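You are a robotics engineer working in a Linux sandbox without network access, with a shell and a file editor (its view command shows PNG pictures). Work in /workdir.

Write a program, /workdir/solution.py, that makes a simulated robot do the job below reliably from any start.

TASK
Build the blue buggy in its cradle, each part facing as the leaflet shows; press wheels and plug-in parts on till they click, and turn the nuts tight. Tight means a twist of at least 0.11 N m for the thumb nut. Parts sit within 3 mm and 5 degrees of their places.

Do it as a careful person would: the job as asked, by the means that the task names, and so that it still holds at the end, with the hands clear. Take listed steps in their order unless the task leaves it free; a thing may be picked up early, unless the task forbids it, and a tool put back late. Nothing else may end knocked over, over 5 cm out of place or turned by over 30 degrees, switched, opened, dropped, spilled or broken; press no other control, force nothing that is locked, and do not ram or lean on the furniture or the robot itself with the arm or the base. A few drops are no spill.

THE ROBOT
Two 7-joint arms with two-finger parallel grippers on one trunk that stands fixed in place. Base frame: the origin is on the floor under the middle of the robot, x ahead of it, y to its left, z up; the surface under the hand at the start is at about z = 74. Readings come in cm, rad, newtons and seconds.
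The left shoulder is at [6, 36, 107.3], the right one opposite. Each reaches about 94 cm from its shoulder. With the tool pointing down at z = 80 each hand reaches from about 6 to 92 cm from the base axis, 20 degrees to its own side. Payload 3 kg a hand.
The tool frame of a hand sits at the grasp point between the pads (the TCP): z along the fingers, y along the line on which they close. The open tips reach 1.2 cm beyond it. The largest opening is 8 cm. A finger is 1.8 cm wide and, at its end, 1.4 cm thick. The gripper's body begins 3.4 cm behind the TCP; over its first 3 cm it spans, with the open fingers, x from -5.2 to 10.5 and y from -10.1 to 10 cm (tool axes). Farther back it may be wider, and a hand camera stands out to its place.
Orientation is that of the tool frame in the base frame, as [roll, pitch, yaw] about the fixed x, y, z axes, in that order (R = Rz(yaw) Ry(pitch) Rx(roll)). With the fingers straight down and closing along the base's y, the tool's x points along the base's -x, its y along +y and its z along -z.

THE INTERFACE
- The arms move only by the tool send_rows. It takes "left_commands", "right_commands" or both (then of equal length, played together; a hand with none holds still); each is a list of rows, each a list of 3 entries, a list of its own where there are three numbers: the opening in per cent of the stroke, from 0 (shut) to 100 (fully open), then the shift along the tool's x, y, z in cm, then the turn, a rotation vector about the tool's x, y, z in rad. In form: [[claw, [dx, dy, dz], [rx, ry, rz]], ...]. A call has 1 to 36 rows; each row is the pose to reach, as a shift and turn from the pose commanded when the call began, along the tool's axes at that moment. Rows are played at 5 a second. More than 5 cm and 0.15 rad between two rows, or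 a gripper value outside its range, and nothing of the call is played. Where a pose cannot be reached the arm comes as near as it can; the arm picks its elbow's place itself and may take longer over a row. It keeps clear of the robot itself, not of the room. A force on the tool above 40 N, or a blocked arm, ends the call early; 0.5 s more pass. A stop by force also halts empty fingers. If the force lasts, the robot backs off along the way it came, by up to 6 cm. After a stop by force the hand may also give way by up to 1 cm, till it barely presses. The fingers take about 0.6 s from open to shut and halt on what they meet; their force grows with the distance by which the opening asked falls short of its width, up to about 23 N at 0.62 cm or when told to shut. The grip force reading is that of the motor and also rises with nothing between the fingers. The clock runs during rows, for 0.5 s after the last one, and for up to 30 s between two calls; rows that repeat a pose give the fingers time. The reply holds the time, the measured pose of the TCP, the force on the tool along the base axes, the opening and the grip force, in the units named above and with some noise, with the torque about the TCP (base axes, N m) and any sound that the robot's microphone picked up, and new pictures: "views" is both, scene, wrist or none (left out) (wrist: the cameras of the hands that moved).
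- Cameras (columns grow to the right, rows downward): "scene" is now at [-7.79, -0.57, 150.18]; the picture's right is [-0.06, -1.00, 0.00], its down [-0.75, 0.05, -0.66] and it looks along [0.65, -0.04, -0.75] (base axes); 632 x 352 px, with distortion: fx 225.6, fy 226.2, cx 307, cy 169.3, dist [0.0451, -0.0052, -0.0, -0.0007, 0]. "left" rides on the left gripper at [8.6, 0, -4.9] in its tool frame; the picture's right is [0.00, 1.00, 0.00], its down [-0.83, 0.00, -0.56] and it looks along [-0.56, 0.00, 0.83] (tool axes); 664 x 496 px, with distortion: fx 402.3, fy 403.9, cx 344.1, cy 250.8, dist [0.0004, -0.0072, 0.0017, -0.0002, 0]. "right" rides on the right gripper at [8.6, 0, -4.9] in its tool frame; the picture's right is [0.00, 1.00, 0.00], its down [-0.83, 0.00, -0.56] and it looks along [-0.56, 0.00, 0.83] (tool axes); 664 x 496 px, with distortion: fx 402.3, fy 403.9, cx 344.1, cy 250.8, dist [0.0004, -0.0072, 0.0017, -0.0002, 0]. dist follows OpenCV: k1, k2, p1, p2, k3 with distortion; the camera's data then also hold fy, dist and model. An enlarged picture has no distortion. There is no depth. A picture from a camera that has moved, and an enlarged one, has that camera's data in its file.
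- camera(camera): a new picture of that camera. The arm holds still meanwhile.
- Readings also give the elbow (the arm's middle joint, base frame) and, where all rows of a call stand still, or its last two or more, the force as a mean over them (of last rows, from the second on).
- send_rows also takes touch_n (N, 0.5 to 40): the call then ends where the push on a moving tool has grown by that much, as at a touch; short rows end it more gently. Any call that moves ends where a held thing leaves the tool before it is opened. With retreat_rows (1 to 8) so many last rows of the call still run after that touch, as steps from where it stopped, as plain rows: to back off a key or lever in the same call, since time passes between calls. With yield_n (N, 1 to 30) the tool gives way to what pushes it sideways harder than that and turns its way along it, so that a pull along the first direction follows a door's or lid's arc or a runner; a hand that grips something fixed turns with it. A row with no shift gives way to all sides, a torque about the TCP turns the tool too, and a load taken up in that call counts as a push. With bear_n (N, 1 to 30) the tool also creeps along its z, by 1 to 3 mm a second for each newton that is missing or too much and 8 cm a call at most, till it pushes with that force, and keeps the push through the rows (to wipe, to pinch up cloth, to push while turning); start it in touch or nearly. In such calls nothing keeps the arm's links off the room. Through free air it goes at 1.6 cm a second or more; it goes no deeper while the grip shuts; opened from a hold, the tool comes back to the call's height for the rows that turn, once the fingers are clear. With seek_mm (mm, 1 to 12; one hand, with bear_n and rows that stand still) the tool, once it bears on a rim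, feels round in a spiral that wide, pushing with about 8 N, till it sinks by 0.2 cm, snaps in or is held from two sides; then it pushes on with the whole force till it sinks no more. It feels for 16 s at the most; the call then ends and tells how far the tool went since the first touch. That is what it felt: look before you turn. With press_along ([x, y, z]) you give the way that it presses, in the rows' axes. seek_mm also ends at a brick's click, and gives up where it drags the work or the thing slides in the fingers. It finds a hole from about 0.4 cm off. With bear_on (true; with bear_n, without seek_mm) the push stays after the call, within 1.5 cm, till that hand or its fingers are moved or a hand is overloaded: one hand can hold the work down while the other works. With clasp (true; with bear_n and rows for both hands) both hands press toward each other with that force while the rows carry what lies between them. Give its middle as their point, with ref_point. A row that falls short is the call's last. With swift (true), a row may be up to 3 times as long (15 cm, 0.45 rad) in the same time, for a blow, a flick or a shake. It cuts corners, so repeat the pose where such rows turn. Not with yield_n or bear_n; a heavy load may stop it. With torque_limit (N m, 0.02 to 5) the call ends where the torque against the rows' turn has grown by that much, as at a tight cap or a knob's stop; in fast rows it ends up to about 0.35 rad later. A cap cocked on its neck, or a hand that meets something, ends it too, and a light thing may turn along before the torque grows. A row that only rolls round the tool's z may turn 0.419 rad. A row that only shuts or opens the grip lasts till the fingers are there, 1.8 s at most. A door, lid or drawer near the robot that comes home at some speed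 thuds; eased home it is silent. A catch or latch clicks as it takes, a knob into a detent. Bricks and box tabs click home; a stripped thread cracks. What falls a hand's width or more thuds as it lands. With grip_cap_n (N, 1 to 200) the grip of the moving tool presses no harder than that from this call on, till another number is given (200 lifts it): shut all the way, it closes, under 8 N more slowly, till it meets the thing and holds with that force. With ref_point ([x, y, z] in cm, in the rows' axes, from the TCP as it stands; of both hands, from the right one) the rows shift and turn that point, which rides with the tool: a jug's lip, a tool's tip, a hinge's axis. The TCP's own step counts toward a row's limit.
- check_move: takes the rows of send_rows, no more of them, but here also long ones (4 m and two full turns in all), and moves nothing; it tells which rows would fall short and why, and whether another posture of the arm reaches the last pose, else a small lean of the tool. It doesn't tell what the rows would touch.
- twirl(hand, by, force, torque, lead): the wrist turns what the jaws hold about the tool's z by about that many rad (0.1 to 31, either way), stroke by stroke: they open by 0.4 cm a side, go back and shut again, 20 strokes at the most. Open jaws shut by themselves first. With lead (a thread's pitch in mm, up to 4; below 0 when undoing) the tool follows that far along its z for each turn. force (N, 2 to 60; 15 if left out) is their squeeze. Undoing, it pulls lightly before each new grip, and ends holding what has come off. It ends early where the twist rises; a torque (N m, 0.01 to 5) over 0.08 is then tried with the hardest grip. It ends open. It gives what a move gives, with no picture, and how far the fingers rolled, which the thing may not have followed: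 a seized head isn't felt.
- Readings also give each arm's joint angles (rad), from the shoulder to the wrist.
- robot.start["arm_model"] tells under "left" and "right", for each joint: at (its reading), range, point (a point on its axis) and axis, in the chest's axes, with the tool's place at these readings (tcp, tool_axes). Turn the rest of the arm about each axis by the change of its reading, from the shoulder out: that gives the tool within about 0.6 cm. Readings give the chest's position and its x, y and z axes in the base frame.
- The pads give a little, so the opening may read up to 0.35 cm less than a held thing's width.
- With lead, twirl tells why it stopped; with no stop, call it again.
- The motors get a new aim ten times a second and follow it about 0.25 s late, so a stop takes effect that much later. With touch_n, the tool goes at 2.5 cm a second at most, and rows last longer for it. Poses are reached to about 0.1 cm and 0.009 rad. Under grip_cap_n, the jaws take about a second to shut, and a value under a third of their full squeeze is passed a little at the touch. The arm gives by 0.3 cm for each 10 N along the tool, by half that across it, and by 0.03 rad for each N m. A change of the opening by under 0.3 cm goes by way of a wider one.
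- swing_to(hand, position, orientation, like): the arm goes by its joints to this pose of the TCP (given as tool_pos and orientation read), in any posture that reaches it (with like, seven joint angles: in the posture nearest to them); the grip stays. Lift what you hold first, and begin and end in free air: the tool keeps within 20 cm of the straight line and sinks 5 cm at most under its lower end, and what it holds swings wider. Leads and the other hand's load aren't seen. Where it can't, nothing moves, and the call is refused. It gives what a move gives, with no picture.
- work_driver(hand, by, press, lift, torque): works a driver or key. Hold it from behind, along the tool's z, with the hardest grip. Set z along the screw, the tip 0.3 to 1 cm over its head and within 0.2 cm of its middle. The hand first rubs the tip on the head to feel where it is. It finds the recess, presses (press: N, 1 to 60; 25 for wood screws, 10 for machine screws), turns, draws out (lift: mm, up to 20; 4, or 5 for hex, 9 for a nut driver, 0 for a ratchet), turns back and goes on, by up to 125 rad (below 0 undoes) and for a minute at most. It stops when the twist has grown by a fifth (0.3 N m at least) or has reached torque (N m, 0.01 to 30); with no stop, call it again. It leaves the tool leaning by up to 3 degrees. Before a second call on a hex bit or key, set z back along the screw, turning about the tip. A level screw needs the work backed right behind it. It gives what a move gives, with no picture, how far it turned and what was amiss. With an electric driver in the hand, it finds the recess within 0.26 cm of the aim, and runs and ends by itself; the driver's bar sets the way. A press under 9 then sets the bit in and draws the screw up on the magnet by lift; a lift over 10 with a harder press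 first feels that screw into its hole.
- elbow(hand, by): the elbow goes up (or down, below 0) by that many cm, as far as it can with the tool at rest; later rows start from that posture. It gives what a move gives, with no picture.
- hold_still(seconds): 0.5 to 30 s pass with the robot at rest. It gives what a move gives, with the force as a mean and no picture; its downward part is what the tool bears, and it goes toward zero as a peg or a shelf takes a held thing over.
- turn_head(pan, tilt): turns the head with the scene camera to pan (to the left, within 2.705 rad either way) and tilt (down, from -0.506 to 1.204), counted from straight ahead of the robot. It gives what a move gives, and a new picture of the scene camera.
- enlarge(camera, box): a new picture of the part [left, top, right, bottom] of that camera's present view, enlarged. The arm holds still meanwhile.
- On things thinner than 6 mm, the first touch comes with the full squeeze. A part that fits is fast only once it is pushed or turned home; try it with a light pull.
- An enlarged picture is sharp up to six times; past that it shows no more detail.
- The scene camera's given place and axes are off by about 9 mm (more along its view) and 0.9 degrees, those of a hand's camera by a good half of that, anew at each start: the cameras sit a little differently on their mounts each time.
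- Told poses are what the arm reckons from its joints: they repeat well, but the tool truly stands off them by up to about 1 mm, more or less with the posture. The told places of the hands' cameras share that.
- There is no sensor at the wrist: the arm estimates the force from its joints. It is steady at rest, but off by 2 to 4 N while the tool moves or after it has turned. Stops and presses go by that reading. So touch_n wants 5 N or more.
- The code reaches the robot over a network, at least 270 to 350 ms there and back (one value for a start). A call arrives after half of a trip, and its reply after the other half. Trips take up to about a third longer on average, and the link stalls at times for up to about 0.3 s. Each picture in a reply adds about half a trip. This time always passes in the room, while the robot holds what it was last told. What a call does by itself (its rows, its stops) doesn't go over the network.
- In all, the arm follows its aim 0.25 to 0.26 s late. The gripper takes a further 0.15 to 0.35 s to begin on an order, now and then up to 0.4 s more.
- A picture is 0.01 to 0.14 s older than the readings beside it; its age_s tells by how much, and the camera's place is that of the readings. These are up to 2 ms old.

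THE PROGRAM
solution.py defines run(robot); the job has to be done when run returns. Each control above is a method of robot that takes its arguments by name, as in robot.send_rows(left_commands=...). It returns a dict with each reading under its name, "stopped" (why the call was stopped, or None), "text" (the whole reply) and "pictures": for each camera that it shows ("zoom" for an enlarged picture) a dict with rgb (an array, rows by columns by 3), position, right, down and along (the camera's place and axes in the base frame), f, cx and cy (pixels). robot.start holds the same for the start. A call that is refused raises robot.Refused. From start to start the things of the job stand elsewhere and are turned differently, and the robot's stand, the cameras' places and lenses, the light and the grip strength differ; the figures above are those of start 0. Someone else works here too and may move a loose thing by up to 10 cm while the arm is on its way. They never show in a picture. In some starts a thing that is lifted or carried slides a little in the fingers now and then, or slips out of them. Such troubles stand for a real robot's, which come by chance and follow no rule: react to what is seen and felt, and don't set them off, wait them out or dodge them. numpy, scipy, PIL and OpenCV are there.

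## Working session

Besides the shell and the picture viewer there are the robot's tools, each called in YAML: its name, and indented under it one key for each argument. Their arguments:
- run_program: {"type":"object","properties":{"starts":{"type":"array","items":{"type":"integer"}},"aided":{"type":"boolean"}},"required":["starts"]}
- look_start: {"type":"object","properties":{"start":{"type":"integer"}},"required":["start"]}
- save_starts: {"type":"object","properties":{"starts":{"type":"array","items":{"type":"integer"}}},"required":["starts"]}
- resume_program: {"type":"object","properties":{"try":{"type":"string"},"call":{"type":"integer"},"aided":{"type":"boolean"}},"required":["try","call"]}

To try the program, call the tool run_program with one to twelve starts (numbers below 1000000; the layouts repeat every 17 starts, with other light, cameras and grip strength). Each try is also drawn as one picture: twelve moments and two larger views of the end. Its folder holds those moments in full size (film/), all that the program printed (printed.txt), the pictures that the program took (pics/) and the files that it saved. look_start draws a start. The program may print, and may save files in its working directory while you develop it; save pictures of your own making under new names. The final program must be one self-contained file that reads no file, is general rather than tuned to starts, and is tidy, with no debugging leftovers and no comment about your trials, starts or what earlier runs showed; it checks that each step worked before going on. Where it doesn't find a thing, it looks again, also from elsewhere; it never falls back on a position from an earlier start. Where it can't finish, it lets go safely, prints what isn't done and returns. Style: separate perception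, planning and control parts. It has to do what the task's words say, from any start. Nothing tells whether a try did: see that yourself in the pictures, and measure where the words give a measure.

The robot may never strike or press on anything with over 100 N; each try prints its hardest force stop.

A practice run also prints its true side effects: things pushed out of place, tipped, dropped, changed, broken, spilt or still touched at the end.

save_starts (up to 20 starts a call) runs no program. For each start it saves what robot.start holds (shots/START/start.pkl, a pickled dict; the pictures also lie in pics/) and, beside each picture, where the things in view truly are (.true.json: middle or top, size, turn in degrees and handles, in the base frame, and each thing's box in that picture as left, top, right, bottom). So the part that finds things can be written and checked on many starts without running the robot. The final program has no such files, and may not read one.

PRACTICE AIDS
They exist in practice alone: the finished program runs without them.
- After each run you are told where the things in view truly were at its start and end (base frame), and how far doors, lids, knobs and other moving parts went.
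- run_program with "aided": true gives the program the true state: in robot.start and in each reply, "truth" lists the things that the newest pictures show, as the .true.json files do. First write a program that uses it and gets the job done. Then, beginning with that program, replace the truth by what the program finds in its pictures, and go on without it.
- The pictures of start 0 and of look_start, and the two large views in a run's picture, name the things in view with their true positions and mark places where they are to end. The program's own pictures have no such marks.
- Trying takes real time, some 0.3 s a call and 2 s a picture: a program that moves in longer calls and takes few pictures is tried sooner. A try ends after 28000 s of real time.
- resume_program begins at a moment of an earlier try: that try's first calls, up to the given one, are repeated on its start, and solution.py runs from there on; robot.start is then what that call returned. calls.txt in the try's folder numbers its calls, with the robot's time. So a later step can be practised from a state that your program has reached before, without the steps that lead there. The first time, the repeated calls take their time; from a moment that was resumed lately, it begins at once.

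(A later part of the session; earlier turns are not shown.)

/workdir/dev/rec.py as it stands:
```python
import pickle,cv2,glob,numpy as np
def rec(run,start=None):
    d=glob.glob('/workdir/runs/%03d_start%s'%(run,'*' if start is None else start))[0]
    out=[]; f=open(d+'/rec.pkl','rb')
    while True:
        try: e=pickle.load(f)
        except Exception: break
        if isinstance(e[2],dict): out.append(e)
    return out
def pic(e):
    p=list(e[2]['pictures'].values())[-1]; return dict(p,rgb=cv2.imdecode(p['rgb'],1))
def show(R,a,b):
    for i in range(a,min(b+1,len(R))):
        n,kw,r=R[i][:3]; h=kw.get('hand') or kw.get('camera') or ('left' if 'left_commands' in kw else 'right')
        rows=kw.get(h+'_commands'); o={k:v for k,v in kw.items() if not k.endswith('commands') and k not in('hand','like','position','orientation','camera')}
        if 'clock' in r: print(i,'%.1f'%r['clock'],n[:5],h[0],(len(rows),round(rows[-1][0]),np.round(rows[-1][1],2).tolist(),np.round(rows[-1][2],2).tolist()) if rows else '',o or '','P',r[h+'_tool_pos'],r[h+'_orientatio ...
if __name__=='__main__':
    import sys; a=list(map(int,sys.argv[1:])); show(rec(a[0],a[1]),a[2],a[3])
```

```bash
cd /workdir && awk '$1>=80 && $1<=215' runs/030_start42/log.txt | cut -c1-190
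```

```text
81 178s examine spacer [57.4 12.3 77.6] [0 0 -27] q1.03 err[0.06 0.09 -0.09] 2 moved 0.05 0.00
81 178s PLAN spacer [50. 28. 77.6] [0 0 71] q0.82 | l lean0 w1.2 c0.1 | l lean0 w1.2 c0.0 [5.8 3.6] 0s
84 184s confirm True spacer [50.1 28. 77.6] [0 0 71] q0.82 err[0.06 0.05 -0.07] [0.06 -0.05 0.01] [-0. 0. 0.] q [0.98 1. ]
86 190s gap 1.09 23.9
88 194s swing_to stopped (left hand): the held thing left the tool F [-0.8, 3.8, 1.1]
88 194s TROUBLE the spacer slipped in the fingers
96 212s found spacer [80.3 11.6 75.9] [0 0 39] q0.70 err[11.22 -12.52 0.01]
96 212s stock: missing [] chassis [47.94 -3.95 78.4 ]
102 231s stock: missing [] chassis [47.94 -3.95 78.4 ]
106 239s examine spacer [80.8 11.3 74.6] [90 0 88] q0.55 err[11.74 -12.77 -1.29] 2 moved 1.42 1.57
106 239s PLAN spacer [69.2 24.2 75.8] [0 0 89] q0.85 | l lean0 w1.2 c0.0 | l lean0 w1.2 c0.0 [5.8 3.6] 1s
109 245s confirm True spacer [69.2 24.1 75.8] [0 0 89] q0.85 err[0.09 0.02 -0.11] [0.02 -0.04 0.01] [0. 0.1 0. ] q [0.59 0.64]
111 250s gap 1.12 24.2
114 254s held [-0. -0.01 -0.08] [0.1 0.4 -0. ] q [0.92 0.95] err [0.07 -0.06 -0.11]
114 254s buggy 0.75 [-0.03 0.05 0.07] [0. -0. 0.] True
116 258s held [0.02 0.03 -0.03] [0. 0.1 0. ] q [0.94 0.94] err [0.09 -0.01 -0.07]
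116 258s buggy 0.74 [-0. 0.02 0.08] [0. -0. 0.] True
117 261s send_rows stopped in row 8 (left hand): TOUCH F [1.0, -1.1, -0.5]
118 278s SEEK [0.52 0.36 -0.16] [-0.3 0.5 -2.5]
118 278s push False [0.5 0.28 3.59] [-0.4 0.4 -2.4] dF [-0.5 -5.9 5.9]
120 280s held [-0.02 0.01 -0.12] [0.3 0.5 -0. ] q [0.87 0.91] err [0.04 -0.08 -0.03]
120 280s buggy 0.70 [0.08 0.02 0.09] [0. -0. 1.1] True
121 284s send_rows stopped in row 9 (left hand): TOUCH F [-0.5, -1.3, 2.7]
122 301s SEEK [0.47 0.35 -0.09] [-0.1 0.1 -1.1]
122 301s push False [0.53 0.22 3.71] [-0.3 0.1 -0.6] dF [-5.5 -5. 9. ]
124 303s held [0.05 -0.06 0.04] [0.2 0. -0. ] q [0.93 0.94] err [0.05 0. 0.02]
124 303s buggy 0.78 [0.01 0.09 0.08] [0. -0. 0.2] True
126 305s held [0.02 0.05 -0.01] [0.1 0.1 -0. ] q [0.95 0.96] err [0.01 -0.06 -0.01]
126 305s buggy 0.79 [0.05 0.08 0.08] [0.1 0. 0.2] True
127 311s push True [0.04 -0.07 -0.02] [-0.2 -0.2 -0.1] dF [0.1 -2.2 5.7]
130 315s buggy 0.77 [0.04 0.05 0.07] [0. -0. 0.3] True
130 315s seated spacer [0.06 -0.01 0.04] [0.1 -0.2 0.1] q0.92
131 317s PLAN spacer [57.4 12.3 77.6] [0 0 -27] q1.03 | l lean0 w1.2 c0.0 | l lean0 w1.2 c0.0 [5.8 -3.6] 1s
134 321s confirm True spacer [57.4 12.2 77.6] [0 0 -27] q1.03 err[0.08 0.05 -0.08] [0.02 -0.04 0.01] [-0. 0. 0.] q [0.98 0.99]
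136 326s gap 1.14 24.2
139 330s held [0.05 -0. 0.03] [0.4 0.3 -0. ] q [0.89 0.91] err [0.06 -0.01 -0.01]
139 330s buggy 0.74 [0.04 0.1 0.04] [-0. -0.1 0.2] True
141 333s held [-0. 0.02 -0.03] [0.3 0.2 -0. ] q [0.86 0.86] err [0.07 0.06 0.04]
141 333s buggy 0.76 [0.05 0.1 0.08] [-0. -0.1 0.2] True
142 338s push True [0.03 -0.07 0.01] [0.1 -0.1 -0.1] dF [-0.7 -3.5 2. ]
145 342s buggy 0.76 [0.02 0.1 0.07] [-0. -0.1 -0. ] True
145 342s seated spacer [0.05 0. -0. ] [0.4 0.3 0. ] q0.78
146 344s PLAN spacer [32.1 29.1 75.8] [-180 0 -70] q0.91 | l lean23 w1.2 c0.8 | l lean22 w1.2 c0.3 [-5.8 -3.6] 2s
149 350s confirm True spacer [32.2 29.1 75.8] [180 0 -70] q0.91 err[0.04 0.05 -0.09] [0.14 -0.05 0.01] [0. 0. 0.] q [0.76 0.8 ]
151 355s gap 1.14 24.2
154 360s held [0.04 -0.02 -0.01] [-0. 0.2 -0. ] q [0.87 0.89] err [0.06 0. -0. ]
154 360s buggy 0.76 [0.12 0.1 0.06] [-0. -0.1 0.2] True
156 362s held [0.01 0.04 -0.03] [-0. 0. -0.] q [0.84 0.86] err [0. 0.07 -0.01]
156 362s buggy 0.78 [0.13 0.07 0.08] [-0. -0.1 0.2] True
157 365s send_rows stopped in row 4 (left hand): TOUCH F [0.3, -0.4, 0.1]
158 374s send_rows stopped in row 8 (left hand): it sank and bears again, or is held from two sides F [2.4, 0.8, 0.2]
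158 374s SEEK [-0.07 -0.26 -5. ] [0.1 -0.5 0.8] stopped in row 8 (left hand): it sank and bears again, or is held from two sides; the commanded pose is now the measured one
158 374s push True [-0.05 -0.32 0.01] [0.3 -0.2 0.8] dF [3.3 -1.6 -1.9]
161 378s buggy 0.78 [0.13 -0.03 0.09] [-0. -0.1 1.1] True
161 378s seated spacer [-0.06 -0.01 0.12] [0.4 -0.2 -0.1] q0.79
162 380s PLAN None | - | - SPOT 42s
162 380s TROUBLE no hand can get at the spacer
169 422s stock: missing [] chassis [48.09 -3.96 78.41]
173 429s examine spacer [81.3 11.3 74.6] [90 0 88] q0.55 err[27.55 7.88 -1.82] 2 moved 0.51 0.00
187 453s stock: missing ['spacer'] chassis [48.09 -3.96 78.41]
203 485s found spacer [53.7 3.5 76.3] [-90 0 -179] q0.66 err[-0.07 0.06 -0.1 ]
203 485s stock: missing [] chassis [48.09 -3.96 78.41]
207 500s examine spacer [53.8 3.5 76.3] [-90 0 -179] q0.98 err[-0.01 0.05 -0.08] 2 moved 0.06 0.00
207 500s PLAN spacer [53.8 3.5 76.3] [-90 0 -179] q0.98 | l lean22 w1.2 c1.7 | l lean68 w1.2 c3.2 [-5.8 3.6] 5s
211 514s confirm True spacer [53.9 3.4 76.3] [-90 0 -179] q0.98 err[0.1 0.04 -0.07] [0.11 -0.01 0.01] [-0. -0. -0.1] q [1.01 1.01]
213 519s gap 1.07 24.0
```

```bash
cd /workdir && cat > /tmp/t.py <<'EOF'
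import sys; sys.path.insert(0,'dev')
from rec import rec
R=rec(30,41)
last=None
for n,e in enumerate(R):
    r=e[2]
    if isinstance(r,dict) and r.get('truth'):
        s=[{k:v for k,v in t.items() if k not in('box',)} for t in r['truth'] if t['name']=='drive motor']
        key=[[round(x) for x in t['centre']]+[round(t.get('turn',0)/10)] for t in s]
        if s and n in (0,) or (s and n>30 and key!=last and n<90) or (s and n>465): print(n,str(s)[:420]); last=key
print({t['name'] for e in R if isinstance(e[2],dict) for t in e[2].get('truth',[])})
print([k for k in R[0][2]])
EOF
python /tmp/t.py | head -30
```

```text
0 [{'name': 'drive motor', 'centre': [41.6, 19.4, 76.9], 'size': [2.2, 6.4, 3.1], 'yaw': 5.0, 'tilt': 90, 'foot_top_z': [75.8, 78.0]}, {'name': 'drive motor', 'centre': [41.6, -7.4, 76.9], 'size': [2.2, 6.4, 3.1], 'yaw': 175.0, 'tilt': 90, 'foot_top_z': [75.8, 78.0]}]
32 [{'name': 'drive motor', 'centre': [41.6, 19.3, 76.9], 'size': [2.2, 6.4, 3.1], 'yaw': 5.0, 'tilt': 90, 'foot_top_z': [75.8, 78.0]}, {'name': 'drive motor', 'centre': [45.1, -14.4, 76.9], 'size': [2.2, 6.4, 3.1], 'yaw': 168.0, 'tilt': 90, 'foot_top_z': [75.8, 78.0]}]
47 [{'name': 'drive motor', 'centre': [41.6, 19.3, 76.9], 'size': [2.2, 6.4, 3.1], 'yaw': 5.0, 'tilt': 90, 'foot_top_z': [75.8, 78.0]}, {'name': 'drive motor', 'centre': [45.2, -14.4, 82.8], 'size': [2.2, 6.4, 3.1], 'yaw': 164.0, 'tilt': 90, 'foot_top_z': [81.7, 83.9]}]
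48 [{'name': 'drive motor', 'centre': [41.6, 19.3, 76.9], 'size': [2.2, 6.4, 3.1], 'yaw': 5.0, 'tilt': 90, 'foot_top_z': [75.8, 78.0]}, {'name': 'drive motor', 'centre': [47.2, 1.8, 87.2], 'size': [2.2, 6.4, 3.1], 'yaw': -161.0, 'tilt': 90, 'foot_top_z': [86.1, 88.4]}]
50 [{'name': 'drive motor', 'centre': [41.6, 19.3, 76.9], 'size': [2.2, 6.4, 3.1], 'yaw': 5.0, 'tilt': 90, 'foot_top_z': [75.8, 78.0]}, {'name': 'drive motor', 'centre': [47.2, 1.8, 81.6], 'size': [2.2, 6.4, 3.1], 'yaw': 148.0, 'tilt': 90, 'foot_top_z': [80.5, 82.8]}]
52 [{'name': 'drive motor', 'centre': [41.6, 19.3, 76.9], 'size': [2.2, 6.4, 3.1], 'yaw': 5.0, 'tilt': 90, 'foot_top_z': [75.8, 78.0]}, {'name': 'drive motor', 'centre': [47.3, 1.8, 79.5], 'size': [2.2, 6.4, 3.1], 'yaw': 146.0, 'tilt': 90, 'foot_top_z': [78.4, 80.6]}]
62 [{'name': 'drive motor', 'centre': [41.6, 19.3, 85.3], 'size': [2.2, 6.4, 3.1], 'yaw': 19.0, 'tilt': 90, 'foot_top_z': [84.2, 86.5]}, {'name': 'drive motor', 'centre': [47.3, 1.8, 79.5], 'size': [2.2, 6.4, 3.1], 'yaw': 175.0, 'tilt': 90, 'foot_top_z': [78.4, 80.6]}]
63 [{'name': 'drive motor', 'centre': [47.3, 10.1, 87.2], 'size': [2.2, 6.4, 3.1], 'yaw': 0.0, 'tilt': 90, 'foot_top_z': [86.1, 88.3]}, {'name': 'drive motor', 'centre': [47.3, 1.8, 79.5], 'size': [2.2, 6.4, 3.1], 'yaw': 175.0, 'tilt': 90, 'foot_top_z': [78.4, 80.6]}]
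65 [{'name': 'drive motor', 'centre': [47.2, 10.1, 81.6], 'size': [2.2, 6.4, 3.1], 'yaw': 4.0, 'tilt': 90, 'foot_top_z': [80.5, 82.7]}, {'name': 'drive motor', 'centre': [47.3, 1.8, 79.5], 'size': [2.2, 6.4, 3.1], 'yaw': 175.0, 'tilt': 90, 'foot_top_z': [78.4, 80.6]}]
67 [{'name': 'drive motor', 'centre': [47.3, 10.2, 79.5], 'size': [2.2, 6.4, 3.1], 'yaw': 3.0, 'tilt': 90, 'foot_top_z': [78.4, 80.6]}, {'name': 'drive motor', 'centre': [47.3, 1.8, 79.5], 'size': [2.2, 6.4, 3.1], 'yaw': -165.0, 'tilt': 90, 'foot_top_z': [78.4, 80.6]}]
466 [{'name': 'drive motor', 'centre': [47.4, 10.2, 79.5], 'size': [2.2, 6.4, 3.1], 'yaw': 81.0, 'tilt': 90, 'foot_top_z': [78.4, 80.6]}, {'name': 'drive motor', 'centre': [47.2, 2.0, 79.5], 'size': [2.2, 6.4, 3.1], 'yaw': 98.0, 'tilt': 90, 'foot_top_z': [78.4, 80.6]}]
467 [{'name': 'drive motor', 'centre': [47.4, 10.2, 79.5], 'size': [2.2, 6.4, 3.1], 'yaw': 81.0, 'tilt': 90, 'foot_top_z': [78.4, 80.6]}, {'name': 'drive motor', 'centre': [47.2, 2.0, 79.5], 'size': [2.2, 6.4, 3.1], 'yaw': 98.0, 'tilt': 90, 'foot_top_z': [78.4, 80.6]}]
468 [{'name': 'drive motor', 'centre': [47.4, 10.2, 79.5], 'size': [2.2, 6.4, 3.1], 'yaw': 81.0, 'tilt': 90, 'foot_top_z': [78.4, 80.6]}, {'name': 'drive motor', 'centre': [47.2, 2.0, 79.5], 'size': [2.2, 6.4, 3.1], 'yaw': 98.0, 'tilt': 90, 'foot_top_z': [78.4, 80.6]}]
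469 [{'name': 'drive motor', 'centre': [47.4, 10.2, 79.5], 'size': [2.2, 6.4, 3.1], 'yaw': 81.0, 'tilt': 90, 'foot_top_z': [78.4, 80.6]}, {'name': 'drive motor', 'centre': [47.2, 2.0, 79.5], 'size': [2.2, 6.4, 3.1], 'yaw': 98.0, 'tilt': 90, 'foot_top_z': [78.4, 80.6]}]
470 [{'name': 'drive motor', 'centre': [47.4, 10.2, 79.5], 'size': [2.2, 6.4, 3.1], 'yaw': 81.0, 'tilt': 90, 'foot_top_z': [78.4, 80.6]}, {'name': 'drive motor', 'centre': [47.2, 2.0, 79.5], 'size': [2.2, 6.4, 3.1], 'yaw': 98.0, 'tilt': 90, 'foot_top_z': [78.4, 80.6]}]
471 [{'name': 'drive motor', 'centre': [47.4, 10.2, 79.5], 'size': [2.2, 6.4, 3.1], 'yaw': 81.0, 'tilt': 90, 'foot_top_z': [78.4, 80.6]}, {'name': 'drive motor', 'centre': [47.2, 2.0, 79.5], 'size': [2.2, 6.4, 3.1], 'yaw': 98.0, 'tilt': 90, 'foot_top_z': [78.4, 80.6]}]
472 [{'name': 'drive motor', 'centre': [47.4, 10.2, 79.5], 'size': [2.2, 6.4, 3.1], 'yaw': 81.0, 'tilt': 90, 'foot_top_z': [78.4, 80.6]}, {'name': 'drive motor', 'centre': [47.2, 2.0, 79.5], 'size': [2.2, 6.4, 3.1], 'yaw': 98.0, 'tilt': 90, 'foot_top_z': [78.4, 80.6]}]
473 [{'name': 'drive motor', 'centre': [47.4, 10.2, 79.5], 'size': [2.2, 6.4, 3.1], 'yaw': 82.0, 'tilt': 90, 'foot_top_z': [78.4, 80.6]}, {'name': 'drive motor', 'centre': [47.1, 2.0, 79.5], 'size': [2.2, 6.4, 3.1], 'yaw': 101.0, 'tilt': 90, 'foot_top_z': [78.4, 80.6]}]
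474 [{'name': 'drive motor', 'centre': [47.4, 10.2, 79.5], 'size': [2.2, 6.4, 3.1], 'yaw': 81.0, 'tilt': 90, 'foot_top_z': [78.4, 80.6]}, {'name': 'drive motor', 'centre': [47.1, 2.0, 79.5], 'size': [2.2, 6.4, 3.1], 'yaw': 99.0, 'tilt': 90, 'foot_top_z': [78.4, 80.6]}]
475 [{'name': 'drive motor', 'centre': [47.4, 10.2, 79.5], 'size': [2.2, 6.4, 3.1], 'yaw': 81.0, 'tilt': 90, 'foot_top_z': [78.4, 80.6]}, {'name': 'drive motor', 'centre': [47.1, 2.0, 79.5], 'size': [2.2, 6.4, 3.1], 'yaw': 99.0, 'tilt': 90, 'foot_top_z': [78.4, 80.6]}]
476 [{'name': 'drive motor', 'centre': [47.4, 10.2, 79.5], 'size': [2.2, 6.4, 3.1], 'yaw': 81.0, 'tilt': 90, 'foot_top_z': [78.4, 80.6]}, {'name': 'drive motor', 'centre': [47.1, 2.0, 79.5], 'size': [2.2, 6.4, 3.1], 'yaw': 99.0, 'tilt': 90, 'foot_top_z': [78.4, 80.6]}]
477 [{'name': 'drive motor', 'centre': [47.4, 10.2, 79.5], 'size': [2.2, 6.4, 3.1], 'yaw': 81.0, 'tilt': 90, 'foot_top_z': [78.4, 80.6]}, {'name': 'drive motor', 'centre': [47.1, 2.0, 79.5], 'size': [2.2, 6.4, 3.1], 'yaw': 99.0, 'tilt': 90, 'foot_top_z': [78.4, 80.6]}]
478 [{'name': 'drive motor', 'centre': [47.4, 10.2, 79.5], 'size': [2.2, 6.4, 3.1], 'yaw': 81.0, 'tilt': 90, 'foot_top_z': [78.4, 80.6]}, {'name': 'drive motor', 'centre': [47.1, 2.0, 79.5], 'size': [2.2, 6.4, 3.1], 'yaw': 99.0, 'tilt': 90, 'foot_top_z': [78.4, 80.6]}]
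{'drive wheel', 'thumb nut', 'deck spacer', 'upper deck', 'range finder', 'driver board', 'buggy battery', 'light bar', 'drive motor', 'computer board'}
['stopped', 'text', 'clock', 'left_tool_pos', 'left_orientation', 'left_force', 'left_wrist_torque', 'left_finger_gap', 'left_grasp_force', 'left_joint angles', 'left_elbow', 'right_tool_pos', 'right_orientation', 'right_force', 'right_wrist_torque', 'right_finger_gap', 'right_grasp_force', 'right_joint angles', 'right_elbow', 'chest position', 'chest axes', 'head pan, tilt', 'truth', 'pictures', 'arm_model']
```

```bash
cd /workdir && cat src/a_geometry.py src/c_perception.py
```

```text
"""Builds the blue buggy in its cradle, in the order of the leaflet.

Lengths are in cm, angles in rad, and a pose is a 4 x 4 matrix. The file has five parts:
geometry, the kit (shapes and places of the parts), perception, planning and control.
"""
import copy
import functools
import itertools
from dataclasses import dataclass, field, replace

import cv2
import numpy as np
from scipy import ndimage, optimize
from scipy.spatial.transform import Rotation

# ======================================================================================
# Geometry
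# ======================================================================================

X, Y, Z = np.eye(3)
DEG = np.pi / 180


def unit(v):
    v = np.asarray(v, float)
    return v / (np.linalg.norm(v, axis=-1, keepdims=True) + 1e-12)


def dot(a, b):
    return np.einsum('...i,...i->...', a, b)


def pose(rotation=np.eye(3), position=(0, 0, 0)):
    T = np.eye(4)
    T[:3, :3], T[:3, 3] = rotation, position
    return T


def shift(vector):
    return pose(position=vector)


def turn(rotvec):
    return pose(cv2.Rodrigues(np.asarray(rotvec, float))[0])


def inverse(T):
    return np.linalg.inv(T)


def apply(T, points):
    return np.asarray(points) @ T[:3, :3].T + T[:3, 3]


def rotvec_of(T):
    return Rotation.from_matrix(T[:3, :3]).as_rotvec()


def nudged(T, step):
    """T shifted by step[:3] and turned about its own origin by step[3:], in the outer axes."""
    return pose(turn(step[3:])[:3, :3] @ T[:3, :3], T[:3, 3] + step[:3])


def stirred(poses, pivot, steps):
    """Like nudged, for rows of steps, and turning about a point given in the poses' own axes."""
    moved = np.array(np.broadcast_to(poses @ shift(pivot), (len(steps), 4, 4)))
    moved[:, :3, :3] = Rotation.from_rotvec(steps[:, 3:]).as_matrix() @ moved[:, :3, :3]
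    moved[:, :3, 3] += steps[:, :3]
    return moved @ shift(-pivot)


def level_steps(extent):
    """A grid of steps within an extent of x, y and turn about z."""
    x, y, yaw = (grid.ravel() for grid in np.meshgrid(*(np.linspace(-e, e, n) for e, n in zip(extent, (21, 21, 7)))))
    return np.c_[x, y, np.zeros((len(x), 3)), yaw]


def step_between(A, B):
    """The step for which nudged(A, step) is B."""
    return np.r_[B[:3, 3] - A[:3, 3], rotvec_of(B[:3, :3] @ A[:3, :3].T)]


def apart(A, B):
    """The distance and the angle between two poses."""
    step = step_between(A, B)
    return np.linalg.norm(step[:3]), np.linalg.norm(step[3:])


def aligning(a, b):
    """The rotation vector of the least turn that takes direction a to direction b."""
    normal = np.cross(a, b)
    return unit(normal) * np.arctan2(np.linalg.norm(normal), a @ b)


def sphere_points(count):
    """Directions spread evenly over a sphere."""
    z, angle = np.linspace(-1, 1, 2 * count + 1)[1::2], np.arange(count) * np.pi * (3 - np.sqrt(5))
    return np.c_[np.sqrt(1 - z * z) * np.cos(angle), np.sqrt(1 - z * z) * np.sin(angle), z]


@dataclass
class Solid:
    """A block, or with an axis the rod inside that block, in one paint."""
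    low: np.ndarray
    high: np.ndarray
    paint: str
    axis: int = -1
    fillet: float = 0.0
    outlined: bool = True

    def edges(self, spacing):
        """Rows of point, tangent, the two normals that meet there, and radius of rounding."""
        middle, half = (self.low + self.high) / 2, (self.high - self.low) / 2
        for k in range(3) if self.axis < 0 else [self.axis]:
            along, u, v = np.roll(np.eye(3), -k, 0)
            radius = self.fillet if self.axis < 0 else half @ u
            count = int(round(2 * (half[k] - self.fillet) / spacing))
            for a, b, i in itertools.product((u, -u), (v, -v), range(count)):
                offset = along * (half[k] - self.fillet) * ((2 * i + 1) / count - 1)
                yield np.r_[middle + (a + b) * (half - radius) + offset, along, a, b, radius]
            if self.axis >= 0:
                count = max(10, int(2 * np.pi * radius / spacing))
                for end, angle in itertools.product((along, -along), np.arange(count) * 2 * np.pi / count):
                    out = u * np.cos(angle) + v * np.sin(angle)
                    point = middle + out * (radius - self.fillet) + end * (half[k] - self.fillet)
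                    yield np.r_[point, np.cross(along, out), out, end, self.fillet]

    def patches(self, spacing):
        """Rows of point, normal and area that cover the surface."""
        middle, half = (self.low + self.high) / 2, (self.high - self.low) / 2
        counts = np.ceil(2 * half / spacing).astype(int)
        ticks = [h * ((2 * np.arange(n) + 1) / n - 1) for h, n in zip(half, counts)]
        cell = 2 * half / counts
        for k in range(3) if self.axis < 0 else [self.axis]:
            along, u, v = np.roll(np.eye(3), -k, 0)
            i, j = (k + 1) % 3, (k + 2) % 3
            for end, a, b in itertools.product((along, -along), ticks[i], ticks[j]):
                if self.axis < 0 or np.hypot(a, b) < half[i]:
                    yield np.r_[middle + end * half[k] + a * u + b * v, end, cell[i] * cell[j]]
            if self.axis >= 0:
                count = max(6, int(2 * np.pi * half[i] / spacing))
                for c, angle in itertools.product(ticks[k], np.arange(count) * 2 * np.pi / count):
                    out = u * np.cos(angle) + v * np.sin(angle)
                    yield np.r_[middle + out * half[i] + c * along, out, cell[k] * 2 * np.pi * half[i] / count]


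def span(extent):
    """A pair of bounds, from such a pair or from a half width about zero."""
    return sorted(extent) if np.ndim(extent) else (-extent, extent)


def block(x, y, z, paint, **options):
    low, high = np.array([span(x), span(y), span(z)], float).T
    return Solid(low, high, paint, **options)


def rod(x, y, z, radius, paint, **options):
    """A rod along the one coordinate that is given as a pair of bounds."""
    axis = [np.ndim(c) for c in (x, y, z)].index(1)
    bounds = [c if np.ndim(c) else (c - radius, c + radius) for c in (x, y, z)]
    return block(*bounds, paint, axis=axis, **options)


class Shape:
    """A rigid set of solids, with samples of its edges and its surface."""

    def __init__(self, solids, spacing=None):
        self.solids = solids
        low, high = np.array([s.low for s in solids]), np.array([s.high for s in solids])
        self.middles, self.halves = (low + high) / 2, (high - low) / 2
        self.low, self.high = low.min(0), high.max(0)
        self.middle, self.radius = (self.low + self.high) / 2, np.linalg.norm(self.high - self.low) / 2
        self.corners = np.array(list(itertools.product(*zip(self.low, self.high))))
        self.paints = np.array([PAINT_NAMES.index(s.paint) for s in solids])
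        self.rods = np.flatnonzero([s.axis >= 0 for s in solids])
        self.across = np.array([np.arange(3) != solids[i].axis for i in self.rods], float).reshape(-1, 3)
        self.rod_radii = dot(self.halves[self.rods], self.across) / 2
        if spacing:
            self.edges = np.array([np.r_[row, i] for i, s in enumerate(solids) if s.outlined
                                   for row in s.edges(spacing)])
            patches = np.array([np.r_[row, i] for i, s in enumerate(solids) for row in s.patches(spacing)])
            self.patches = patches[self.distance(patches[:, :3] + 0.005 * patches[:, 3:6]) > 0]
            rims = self.edges[:, :3] + self.edges[:, 12:13] * unit(self.edges[:, 6:9] + self.edges[:, 9:12])
            self.skin = np.r_[rims, self.patches[:, :3]]
            tips = np.unique((self.skin @ sphere_points(60).T).argmax(0))
            self.feet = np.r_[self.skin[tips], self.skin[::len(self.skin) // 40]]

    def distance(self, points):
        """Signed distance of points from the surface."""
        offset = np.abs(np.ascontiguousarray(points.T)[:, None] - self.middles.T[..., None])
        beyond = offset - self.halves.T[..., None]
        if len(self.rods):
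            across = self.across.T[..., None]
            radial = np.sqrt((offset[:, self.rods] ** 2 * across).sum(0)) - self.rod_radii[:, None]
            axial = (beyond[:, self.rods] * (1 - across)).sum(0)
            beyond[:, self.rods] = radial, axial, np.minimum(axial, 0) - 1e3
        return (np.sqrt((np.maximum(beyond, 0) ** 2).sum(0)) + np.minimum(beyond.max(0), 0)).min(0)

    def cast(self, eye, rays):
        """How far each ray from eye goes till it meets each solid (infinite for a miss)."""
        origin = eye - self.middles
        slope = 1 / np.where(np.abs(rays) < 1e-9, 1e-9, rays)
        enter, leave = np.full((2, len(rays), len(origin)), [[[0.0]], [[np.inf]]])
        for k in range(3):
            middle, half = np.outer(slope[:, k], -origin[:, k]), np.outer(np.abs(slope[:, k]), self.halves[:, k])
            enter, leave = np.maximum(enter, middle - half), np.minimum(leave, middle + half)
        if len(self.rods):
            flat = origin[self.rods] * self.across
            a, b = rays ** 2 @ self.across.T + 1e-12, rays @ flat.T
            square = b * b - a * (dot(flat, flat) - self.rod_radii ** 2)
            root = np.sqrt(np.abs(square)) * np.sign(square)
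            enter[:, self.rods] = np.maximum(enter[:, self.rods], (-b - root) / a)
            leave[:, self.rods] = np.minimum(leave[:, self.rods], (-b + root) / a)
        return np.where(enter < leave, enter, np.inf)


@dataclass(eq=False)
class Body:
    """A shape at a pose."""
    shape: Shape
    pose: np.ndarray

    @property
    def middle(self):
        return apply(self.pose, self.shape.middle)

    @property
    def corners(self):
        return apply(self.pose, self.shape.corners)

    @property
    def skin(self):
        return apply(self.pose, self.shape.skin)

    def distance(self, points):
        return self.shape.distance((points - self.pose[:3, 3]) @ self.pose[:3, :3])

    def cast(self, eye, rays):
        return self.shape.cast((eye - self.pose[:3, 3]) @ self.pose[:3, :3], rays @ self.pose[:3, :3])


def overlap(a, b):
    """How deep one body reaches into another."""
    if np.linalg.norm(a.middle - b.middle) > a.shape.radius + b.shape.radius:
        return -np.inf
    return max(-b.distance(a.skin).min(), np.max(a.shape.halves.min(1) - b.distance(apply(a.pose, a.shape.middles))))


def first_hits(bodies, eye, rays):
    """The depth and the paint of what each ray from eye meets first (paint -1 for nothing)."""
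    depth, paint = np.full(len(rays), np.inf), np.full(len(rays), -1)
    for body in bodies:
        towards = body.middle - eye
        near = np.flatnonzero(towards @ towards - (rays @ towards) ** 2 < body.shape.radius ** 2)
        if len(near):
            depths = body.cast(eye, rays[near])
            first, least = depths.argmin(1), depths.min(1)
            nearer = least < depth[near]
            depth[near[nearer]], paint[near[nearer]] = least[nearer], body.shape.paints[first[nearer]]
    return depth, paint


# ======================================================================================
# Perception
# ======================================================================================

TINT_TICKS = np.arange(-2.6, 1.4, 0.1), np.arange(-0.6, 0.8, 0.02), np.arange(-0.6, 0.6, 0.02)
MAT_COLOUR = np.array([1.02, 1, 0.98])
# A mount that is fitted from afar misplaces things near the fingers by this much (camera axes, to be added).
NEAR_BIAS = 0, -0.1, 0.06
SIGHTS = sphere_points(160)
LEVEL_SLACK = 0.5, 0.5, 0.04, 0.005, 0.005, 0.3


@functools.cache
def likelihoods():
    """The likelihood of each tint (rows) under each paint (columns), and last under the best of them."""
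    light, *chroma = (grid.ravel() for grid in np.meshgrid(*TINT_TICKS, indexing='ij'))
    columns = []
    for mean_light, light_spread, *mean_chroma, spread in PAINTS.values():
        strength, hue = np.linalg.norm(mean_chroma), unit(np.add(mean_chroma, 0.01))
        off = np.transpose(chroma) - mean_chroma
        narrow = 0.004 + 0.04 * strength + 0.01 * np.exp(-light)
        wide = narrow + spread
        misfit = (((light - mean_light) / light_spread) ** 2 + (off @ hue / wide) ** 2
                  + (off @ [hue[1], -hue[0]] / narrow) ** 2)
        columns.append((1 + misfit / 6) ** -4.5 / (light_spread * wide * narrow))
    return np.ascontiguousarray(np.transpose(columns + [np.max(columns, 0)]), np.float32)


def log_colour(paint):
    light, _, red, green, _ = PAINTS[paint]
    return light + np.log([1 + 2 * red + green, 1 - red + green, 1 - red - 2 * green])


def shown_edges(shape, eye, sharp):
    """Points and directions of the edges that show from eye; a crease shows if rounded by less than sharp."""
    sight = unit(eye - shape.edges[:, :3])
    a, b = dot(shape.edges[:, 6:9], sight), dot(shape.edges[:, 9:12], sight)
    solid = shape.edges[:, 13].astype(int)
    rim = a * b < 0
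    crease = (np.minimum(a, b) > 0.12) & (shape.edges[:, 12] < np.where(np.isin(solid, shape.rods), 0.06, sharp))
    keep = rim | crease & (shape.paints[solid] != PAINT_NAMES.index('black'))
    edges, sight, rim, solid = shape.edges[keep], sight[keep], rim[keep], solid[keep]
    outward, across = unit(edges[:, 6:9] + edges[:, 9:12]), unit(np.cross(edges[:, 3:6], sight))
    across *= np.sign(dot(across, outward))[:, None]
    points = edges[:, :3] + edges[:, 12:13] * np.where(rim[:, None], across, outward)
    shown = np.ones(len(points), bool)
    for aside in 0.015, -0.015:
        depths = shape.cast(eye, unit(points + aside * across - eye))
        depths[np.arange(len(points)), solid] = np.inf
        blends = np.isfinite(depths.min(1)) & (shape.paints[depths.argmin(1)] == shape.paints[solid])
        shown &= (depths.min(1) > np.linalg.norm(points - eye, axis=1) - 0.06) & ~(blends & rim & (aside > 0))
    return points[shown], edges[shown, 3:6]


@functools.cache
def contours(shape, count=48):
    """For each line of sight: points spread over the edges that show of a shape, and their directions."""
    edges = [np.hstack(shown_edges(shape, shape.middle + 40 * sight, 0.3)) for sight in SIGHTS]
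    return np.float32([rows[np.int32(np.arange(count) * len(rows) / count)] for rows in edges])


@functools.cache
def appearance(shape, count=96):
    """For each line of sight: points spread evenly over what shows of a shape, their paints, and its area."""
    points, paints, areas = [], [], []
    spread = (np.arange(1, 5 * count)[:, None] * [0.7548777, 0.5698403]) % 1 - 0.5
    for sight in SIGHTS:
        plane = turn(aligning(Z, sight))[:3, :2]
        size = np.ptp(shape.corners @ plane, axis=0)
        eye = shape.middle + 1e3 * sight
        rays = unit(shape.middle + spread * size @ plane.T - eye)
        depths = shape.cast(eye, rays)
        hits = np.flatnonzero(np.isfinite(depths.min(1)))
        chosen = np.resize(hits, count)
        points.append(eye + rays[chosen] * depths[chosen].min(1)[:, None])
        paints.append(shape.paints[depths[chosen].argmin(1)])
        areas.append(size.prod() * len(hits) / len(rays))
    return np.float32(points), np.array(paints), np.array(areas)
< truncated lines 341-452 >
...view.contains(view.project(points), 5) & (depth > np.linalg.norm(points - view.eye, axis=1) - 0.1)
    return points[shown], tangents[shown]


@dataclass
class Fit:
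    """How a set of bodies matched the pictures."""
    agreement: float
    information: np.ndarray


def fit_edges(bodies, views, others=(), reach=0.4, slack=(0.5, 0.3), axes=np.eye(3)):
    """Moves the bodies as one till their outlines lie on the edges in the views.

    slack is how far their place and their turn may be off beforehand, as two numbers or as six along axes.
    """
    root = np.kron(np.eye(2), axes) / np.repeat(slack, 6 // len(slack))
    stiffness, moved = root @ root.T, np.zeros(6)
    for width in np.geomspace(reach, 0.1, 3 + round(2 * np.log2(reach / 0.1))):
        pivot, rows = bodies[0].middle, [np.zeros((0, 9))]
        for view, body in itertools.product(views, bodies):
            points, tangents = outline(body, view, [b for b in [*bodies, *others] if b is not body])
            if len(points):
                local = view.local(points)
                pixels, scale = view.pixels(local), view.focal / local[:, 2]
                normals = unit(view.project(points + 0.01 * tangents) - pixels)[:, ::-1] * [1, -1]
                offset, clarity = view.find_edges(pixels, normals, max(2, width * np.median(scale)))
                push = np.c_[normals, -dot(normals, local[:, :2]) / local[:, 2]] @ view.pose[:3, :3].T
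                rows.append(np.c_[push, np.cross(points - pivot, push), offset / scale, clarity, np.hypot(0.7 / scale, 0.025)])
        rows = np.vstack(rows)
        J, (offset, clarity, noise), step = rows[:, :6], rows[:, 6:].T, np.zeros(6)
        for tolerance in width * np.array([1, 0.6, 0.4, 0.3]):
            weight = clarity / (2 * noise * (1 + ((offset - J @ step) / np.hypot(tolerance, noise)) ** 2)) ** 2
            information = J.T @ (J * weight[:, None])
            step = np.linalg.solve(information + stiffness, J.T @ (weight * offset) - stiffness @ moved)
        moved += step
        for body in bodies:
            body.pose = nudged(shift(pivot), step) @ shift(-pivot) @ body.pose
    return Fit(np.sum(clarity * np.exp(-((offset - J @ step) / (2 * noise)) ** 2)) / (len(J) + 5), information)


def seen_from(view, shape, poses):
    """For each pose: the line of sight, and the turn (transposed) and shift into the camera's axes."""
    seen = np.float32(inverse(view.pose) @ poses)
    R, p = seen[:, :3, :3], seen[:, None, :3, 3]
    return ((-(p @ R)[:, 0] - shape.middle) @ SIGHTS.T).argmax(1), R.transpose(0, 2, 1), p


def paint_score(shape, views, poses):
    """For each pose, the share of the shape for which the views speak, less that against which they speak."""
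    points, paints, areas = appearance(shape)
    score = np.zeros(len(poses))
    for view in views:
        sight, R, p = seen_from(view, shape, poses)
        score += areas[sight] * view.evidence(points[sight] @ R + p, paints[sight]).mean(1)
    return score / (areas.mean() * len(views))


class Sketch:
    """The directions of the edges that a view shows round a spot, as doubled angles."""

    SCALE = 10

    def __init__(self, view, spot, radius):
        self.view, self.half = view, int(radius * self.SCALE)
        self.zoom = self.SCALE * view.local(spot)[2] / view.focal
        self.offset = np.float32(self.half - self.zoom * view.project(spot))
        patch = cv2.warpAffine(cv2.GaussianBlur(np.float32(view.rgb), (0, 0), 0.7 / self.zoom),
                               np.c_[self.zoom * np.eye(2), self.offset], (2 * self.half + 1,) * 2,
                               borderMode=cv2.BORDER_REPLICATE)
        down, right = np.gradient(np.log(patch + 25), axis=(0, 1))
        doubled = ((right + 1j * down) ** 2).sum(2)
        self.field = ndimage.gaussian_filter(doubled / (np.abs(doubled) + 0.0025), 1.0)

    def score(self, shape, poses, edges=None):
        """For each pose, how well the shape's edges (or the given ones) follow those of the picture, up to 1."""
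        sight, R, p = seen_from(self.view, shape, poses)
        edges = contours(shape)[sight] if edges is None else np.float32(edges)
        local, tangents = edges[..., :3] @ R + p, edges[..., 3:] @ R
        way = (tangents[..., :2] * local[..., 2:] - local[..., :2] * tangents[..., 2:]).view(np.complex64)[..., 0] ** 2
        cell = np.clip(np.int32(self.view.pixels(local) * self.zoom + self.offset + 0.5), 0, 2 * self.half)
        return -np.mean((self.field[cell[..., 1], cell[..., 0]] * way.conj()).real / (np.abs(way) + 1e-9), 1)


def rating(shape, spot, views):
    """A quick function that rates rows of poses near a spot by paints and edges."""
    sketches = [Sketch(view, spot, 2 * shape.radius + 3) for view in views]
    return lambda poses: paint_score(shape, views, poses) + 2 * np.mean([s.score(shape, poses) for s in sketches], 0)


def climb(shape, poses, rate, spread, relief=None, rounds=7, tries=40):
    """Improves each pose's rating by ever smaller random steps; on a relief the shape also sinks."""
    random = np.random.default_rng(0)
    for scale in 0.7 ** np.arange(rounds):
        steps = random.normal(size=(len(poses), tries, 6)) * spread * scale
        steps[:, 0], steps[:, ::2, 3:5] = 0, 0
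        near = stirred(np.repeat(poses, tries, 0), shape.middle, steps.reshape(-1, 6))
        near = relief.settle(shape, near) if relief else near
        scores = rate(near)
        heights = (near @ shift(shape.middle))[:, 2, 3].reshape(-1, tries)
        sinking = np.clip(heights[:, :1] - heights, -0.3, 0.15)
        best = np.arange(len(poses)) * tries + (scores.reshape(-1, tries) + 0.6 * sinking).argmax(1)
        poses = near[best]
    return poses, scores[best]


def search_level(shape, guess, views, extent):
    """The best pose for a shape within extent (x, y and turn about z) of a guess."""
    poses = stirred(guess, shape.middle, level_steps(extent))
    rate = functools.partial(paint_score, shape, views)
    spread = np.array([extent[0], extent[1], 0, 0, 0, 3 * extent[2]]) / 15
    poses, scores = climb(shape, poses[np.argsort(-rate(poses))[:4]], rate, spread)
    return poses[scores.argmax()]


def calibrate(chassis, views):
    """The chassis pose and the cameras' mount errors that bring all views into accord, and how many views each has."""
    measures = []
    for camera, name in enumerate(views):
        for view in views[name]:
            body = Body(CHASSIS, search_level(CHASSIS, chassis, [view], (2.5, 2.5, 0.1)))
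            fit = fit_edges([body], [view], reach=0.8, slack=(2, 0.1))
            if fit.agreement > 0.45:
                floor = np.diag(np.repeat([0.03, 0.002], 3) ** 2)
                whiten = np.linalg.inv(np.linalg.cholesky(np.linalg.inv(fit.information) + floor))
                measures.append((camera, view.told, inverse(view.pose) @ body.pose @ shift(CHASSIS.middle), whiten))

    def unpack(x):
        return nudged(chassis, x[:6]), [nudged(np.eye(4), step) for step in x[6:].reshape(-1, 6)]

    def misfit(x):
        found, mounts = unpack(x)
        middle = found @ shift(CHASSIS.middle)
        level = [(found[2, 3] + TABLE_LEVEL - TABLE_HEIGHT) / 0.1, *found[:2, 2] / 0.002]
        return np.concatenate([whiten @ step_between(middle, told @ mounts[camera] @ seen)
                               for camera, told, seen, whiten in measures]
                              + [level, x[6:] / np.resize(np.repeat([0.5, 0.01], 3), len(x) - 6)])

    found, mounts = unpack(optimize.least_squares(misfit, np.zeros(6 + 6 * len(views)), loss='soft_l1', x_scale='jac').x)
    mounts = [shift(NEAR_BIAS) @ mount for mount in mounts]
    return found, dict(zip(views, mounts)), np.bincount([measure[0] for measure in measures], minlength=len(views))


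class Relief:
    """The heights of known bodies over the part of the table where the kit lies."""

    STEP = 0.25

    def __init__(self, bodies, centre):
        self.corner = centre[:2] - (21, 54)
        self.grid = np.stack(np.mgrid[0:54:self.STEP, 0:108:self.STEP], -1) + self.corner
        eye = centre + 1e4 * Z
        rays = unit(np.insert(self.grid, 2, centre[2], -1) - eye)
        depth, paint = (a.reshape(rays.shape[:2]) for a in first_hits(bodies, eye, rays.reshape(-1, 3)))
        paper = paint == PAINT_NAMES.index('paper')
        self.open = ~ndimage.binary_dilation(paper, iterations=4)
        heights = np.where(paper | (paint < 0), TABLE_HEIGHT, eye[2] + depth * rays[..., 2])
        self.heights = cv2.erode(np.float32(heights), None)

    def height(self, points):
        cell = np.clip(np.int32((points[..., :2] - self.corner) / self.STEP + 0.5), 0, np.array(self.heights.shape) - 1)
        return self.heights[cell[..., 0], cell[..., 1]]

    def settle(self, shape, poses):
        """The poses, raised or lowered till the shape just rests on the relief."""
        feet = shape.feet @ poses[:, :3, :3].transpose(0, 2, 1) + poses[:, None, :3, 3]
        poses[:, 2, 3] += (self.height(feet) - feet[..., 2]).max(1)
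        return poses

    def spots(self, kind, views):
        """Places where the views show unexplained paint of this kind, the likeliest first."""
        size = 0.35 * np.median(kind.shape.high - kind.shape.low) / self.STEP
        response = 0
        for lift in 0.7, 1.6, 3.2:
            points = np.float32(np.dstack([self.grid, self.heights + lift]))
            votes = np.array([view.evidence(view.local(points), PAINT_NAMES.index(kind.paint)) for view in views])
            share = np.float32(np.maximum(votes, 0).sum(0) / (np.count_nonzero(votes, 0) + 0.7)) ** 2 * self.open
            response = np.maximum(response, cv2.GaussianBlur(share, (0, 0), size) - 0.9 * cv2.GaussianBlur(share, (0, 0), 2.5 * size))
        peaks = (response == ndimage.maximum_filter(response, int(2 * size) + 7)) & (response > 0.01) & self.open
        return np.dstack([self.grid, self.heights + 1])[peaks][np.argsort(-response[peaks])]


def distinct(kind, poses, scores, count):
    """The best poses that differ from each other in place or turn, whatever the part's symmetry."""
    chosen, scores, middles = [], np.array(scores), (poses @ shift(kind.shape.middle))[:, :3, 3]
    while len(chosen) < count and np.isfinite(scores.max()):
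        best = scores.argmax()
        chosen.append(poses[best])
        alike = np.einsum('nij,tij->nt', poses[:, :3, :3], (poses[best] @ kind.twins)[:, :3, :3]).max(1)
        near = np.linalg.norm(middles - middles[best], axis=1) < 0.45 * kind.shape.radius
        scores[near & (alike > 1 + 2 * np.cos(35 * DEG))] = -np.inf
    return np.array(chosen)


@dataclass(eq=False)
class Part(Body):
    """A part of the kit as it was seen, and how sure that is."""
    kind: Kind = None
    quality: float = 0.0
    examined: bool = False

    @property
    def level(self):
        return np.abs(self.pose[2, :3]).max() > np.cos(2 * DEG)

    @property
    def upright(self):
        ups = [1, *self.kind.twins[:, 2, 2], *(seat[2, 2] for seat in self.kind.seats)]
        return np.max(np.multiply(ups, self.pose[2, 2])) > np.cos(2 * DEG)


def judge(part, views, others, **options):
    """Fits a part to the views and rates the match of its edges and its paints."""
    agreement = fit_edges([part], views, others, **options).agreement
    part.quality = agreement + 0.25 * np.tanh(2 * paint_score(part.shape, views, part.pose[None])[0])
    return part


def levelled(shape, T):
    """The pose turned about the shape's middle till the nearest of its axes is upright."""
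    axis = T[:3, np.abs(T[2, :3]).argmax()]
    return stirred(T, shape.middle, np.r_[0, 0, 0, aligning(axis * np.sign(axis[2]), Z)][None])[0]


def right_way_up(part, views):
    """The part, turned over if its lettering says so. Where none shows, it is taken to stand upright."""
    if not part.kind.lettering:
        return part
    evidence = 0.01 * part.pose[2, 2]
    length, side, _ = part.shape.high
    x, z = np.meshgrid(np.linspace(-0.7, 0.7, 60) * length, np.array([3, 1, -1, -3]) * part.kind.lettering)
    for view, face in itertools.product(views, part.pose @ part.kind.twins):
        points = apply(face, np.dstack([x, np.full(x.shape, side), z]))
        pixels, facing = np.float32(view.project(points)), unit(view.eye - points.mean((0, 1))) @ face[:3, 1]
        if facing > 0.15 and view.contains(pixels).all():
            light = np.log(cv2.remap(view.radiance, pixels, None, cv2.INTER_LINEAR).sum(2) + 0.01)
            evidence += facing * np.median([1 / 3, -1, 1, -1 / 3] @ light)
    return part if evidence > 0 else replace(part, pose=part.pose @ OVER)


def judge_lying(kind, T, views, relief, others):
    """Like judge, for a loose part: it lies flat if it can, and leans only where something holds it up."""
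    shape, parts = kind.shape, []
    flat = Part(shape, relief.settle(shape, levelled(shape, T)[None])[0], kind)
    under = relief.height(flat.middle + (flat.corners - flat.middle) * np.linspace(0, 1.3, 6)[:, None, None])
    if flat.corners[:, 2].min() - under[:2].max() < 0.1:
        parts.append(judge(flat, views, others, slack=LEVEL_SLACK))
    if not parts or parts[0].quality < 0.75 or np.ptp(under) > 0.2:
        parts.append(judge(Part(shape, T, kind), views, others))
        parts[-1].quality -= 0.05
    for part in parts:
        part.quality -= max(0, *(overlap(part, body) - 0.25 for body in others)) + 0.03 * (not part.upright)
    return right_way_up(max(parts, key=lambda part: part.quality), views)


def recognise(kind, spot, views, relief, others):
    """The likeliest pose for a part of this kind that lies, any way up, near a spot."""
    shape = kind.shape
    views = [view for view in views if view.shows(spot + Z)]
    views = sorted(views, key=lambda view: -view.focal / view.local(spot)[2])[:5]
    if not views:
        return Part(shape, shift(spot), kind)
    others = [body for body in others if np.linalg.norm(body.middle - spot) < 8 + shape.radius + body.shape.radius]
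    ups = [up for up in itertools.product((0, 1, -1), repeat=3) if 0 < np.count_nonzero(up) < 3]
    turns = np.concatenate([spins(12) @ turn(aligning(unit(up) + 1e-6, Z)) for up in ups])
    stride = 0.25 + 0.16 * shape.radius
    poses = np.concatenate([shift(spot + stride * np.array([x, y, 0])) @ turns @ shift(-shape.middle)
                            for x in (0, 1, -1) for y in (0, 1, -1)])
    rate = rating(shape, spot, views)
    scores, upright, spread = rate(relief.settle(shape, poses)), poses[:, 2, 2] > 0.99, np.repeat([0.5 * stride, 0.18], 3)
    anyhow = climb(shape, distinct(kind, poses, scores, 12), rate, spread, relief)
    standing = climb(shape, distinct(kind, poses[upright], scores[upright], 3), rate, spread * [1, 1, 0, 0, 0, 1], relief)
    parts = [judge_lying(kind, T, views, relief, others) for T in (*distinct(kind, *anyhow, 4), *distinct(kind, *standing, 1))]
    return max(parts, key=lambda part: part.quality)
```

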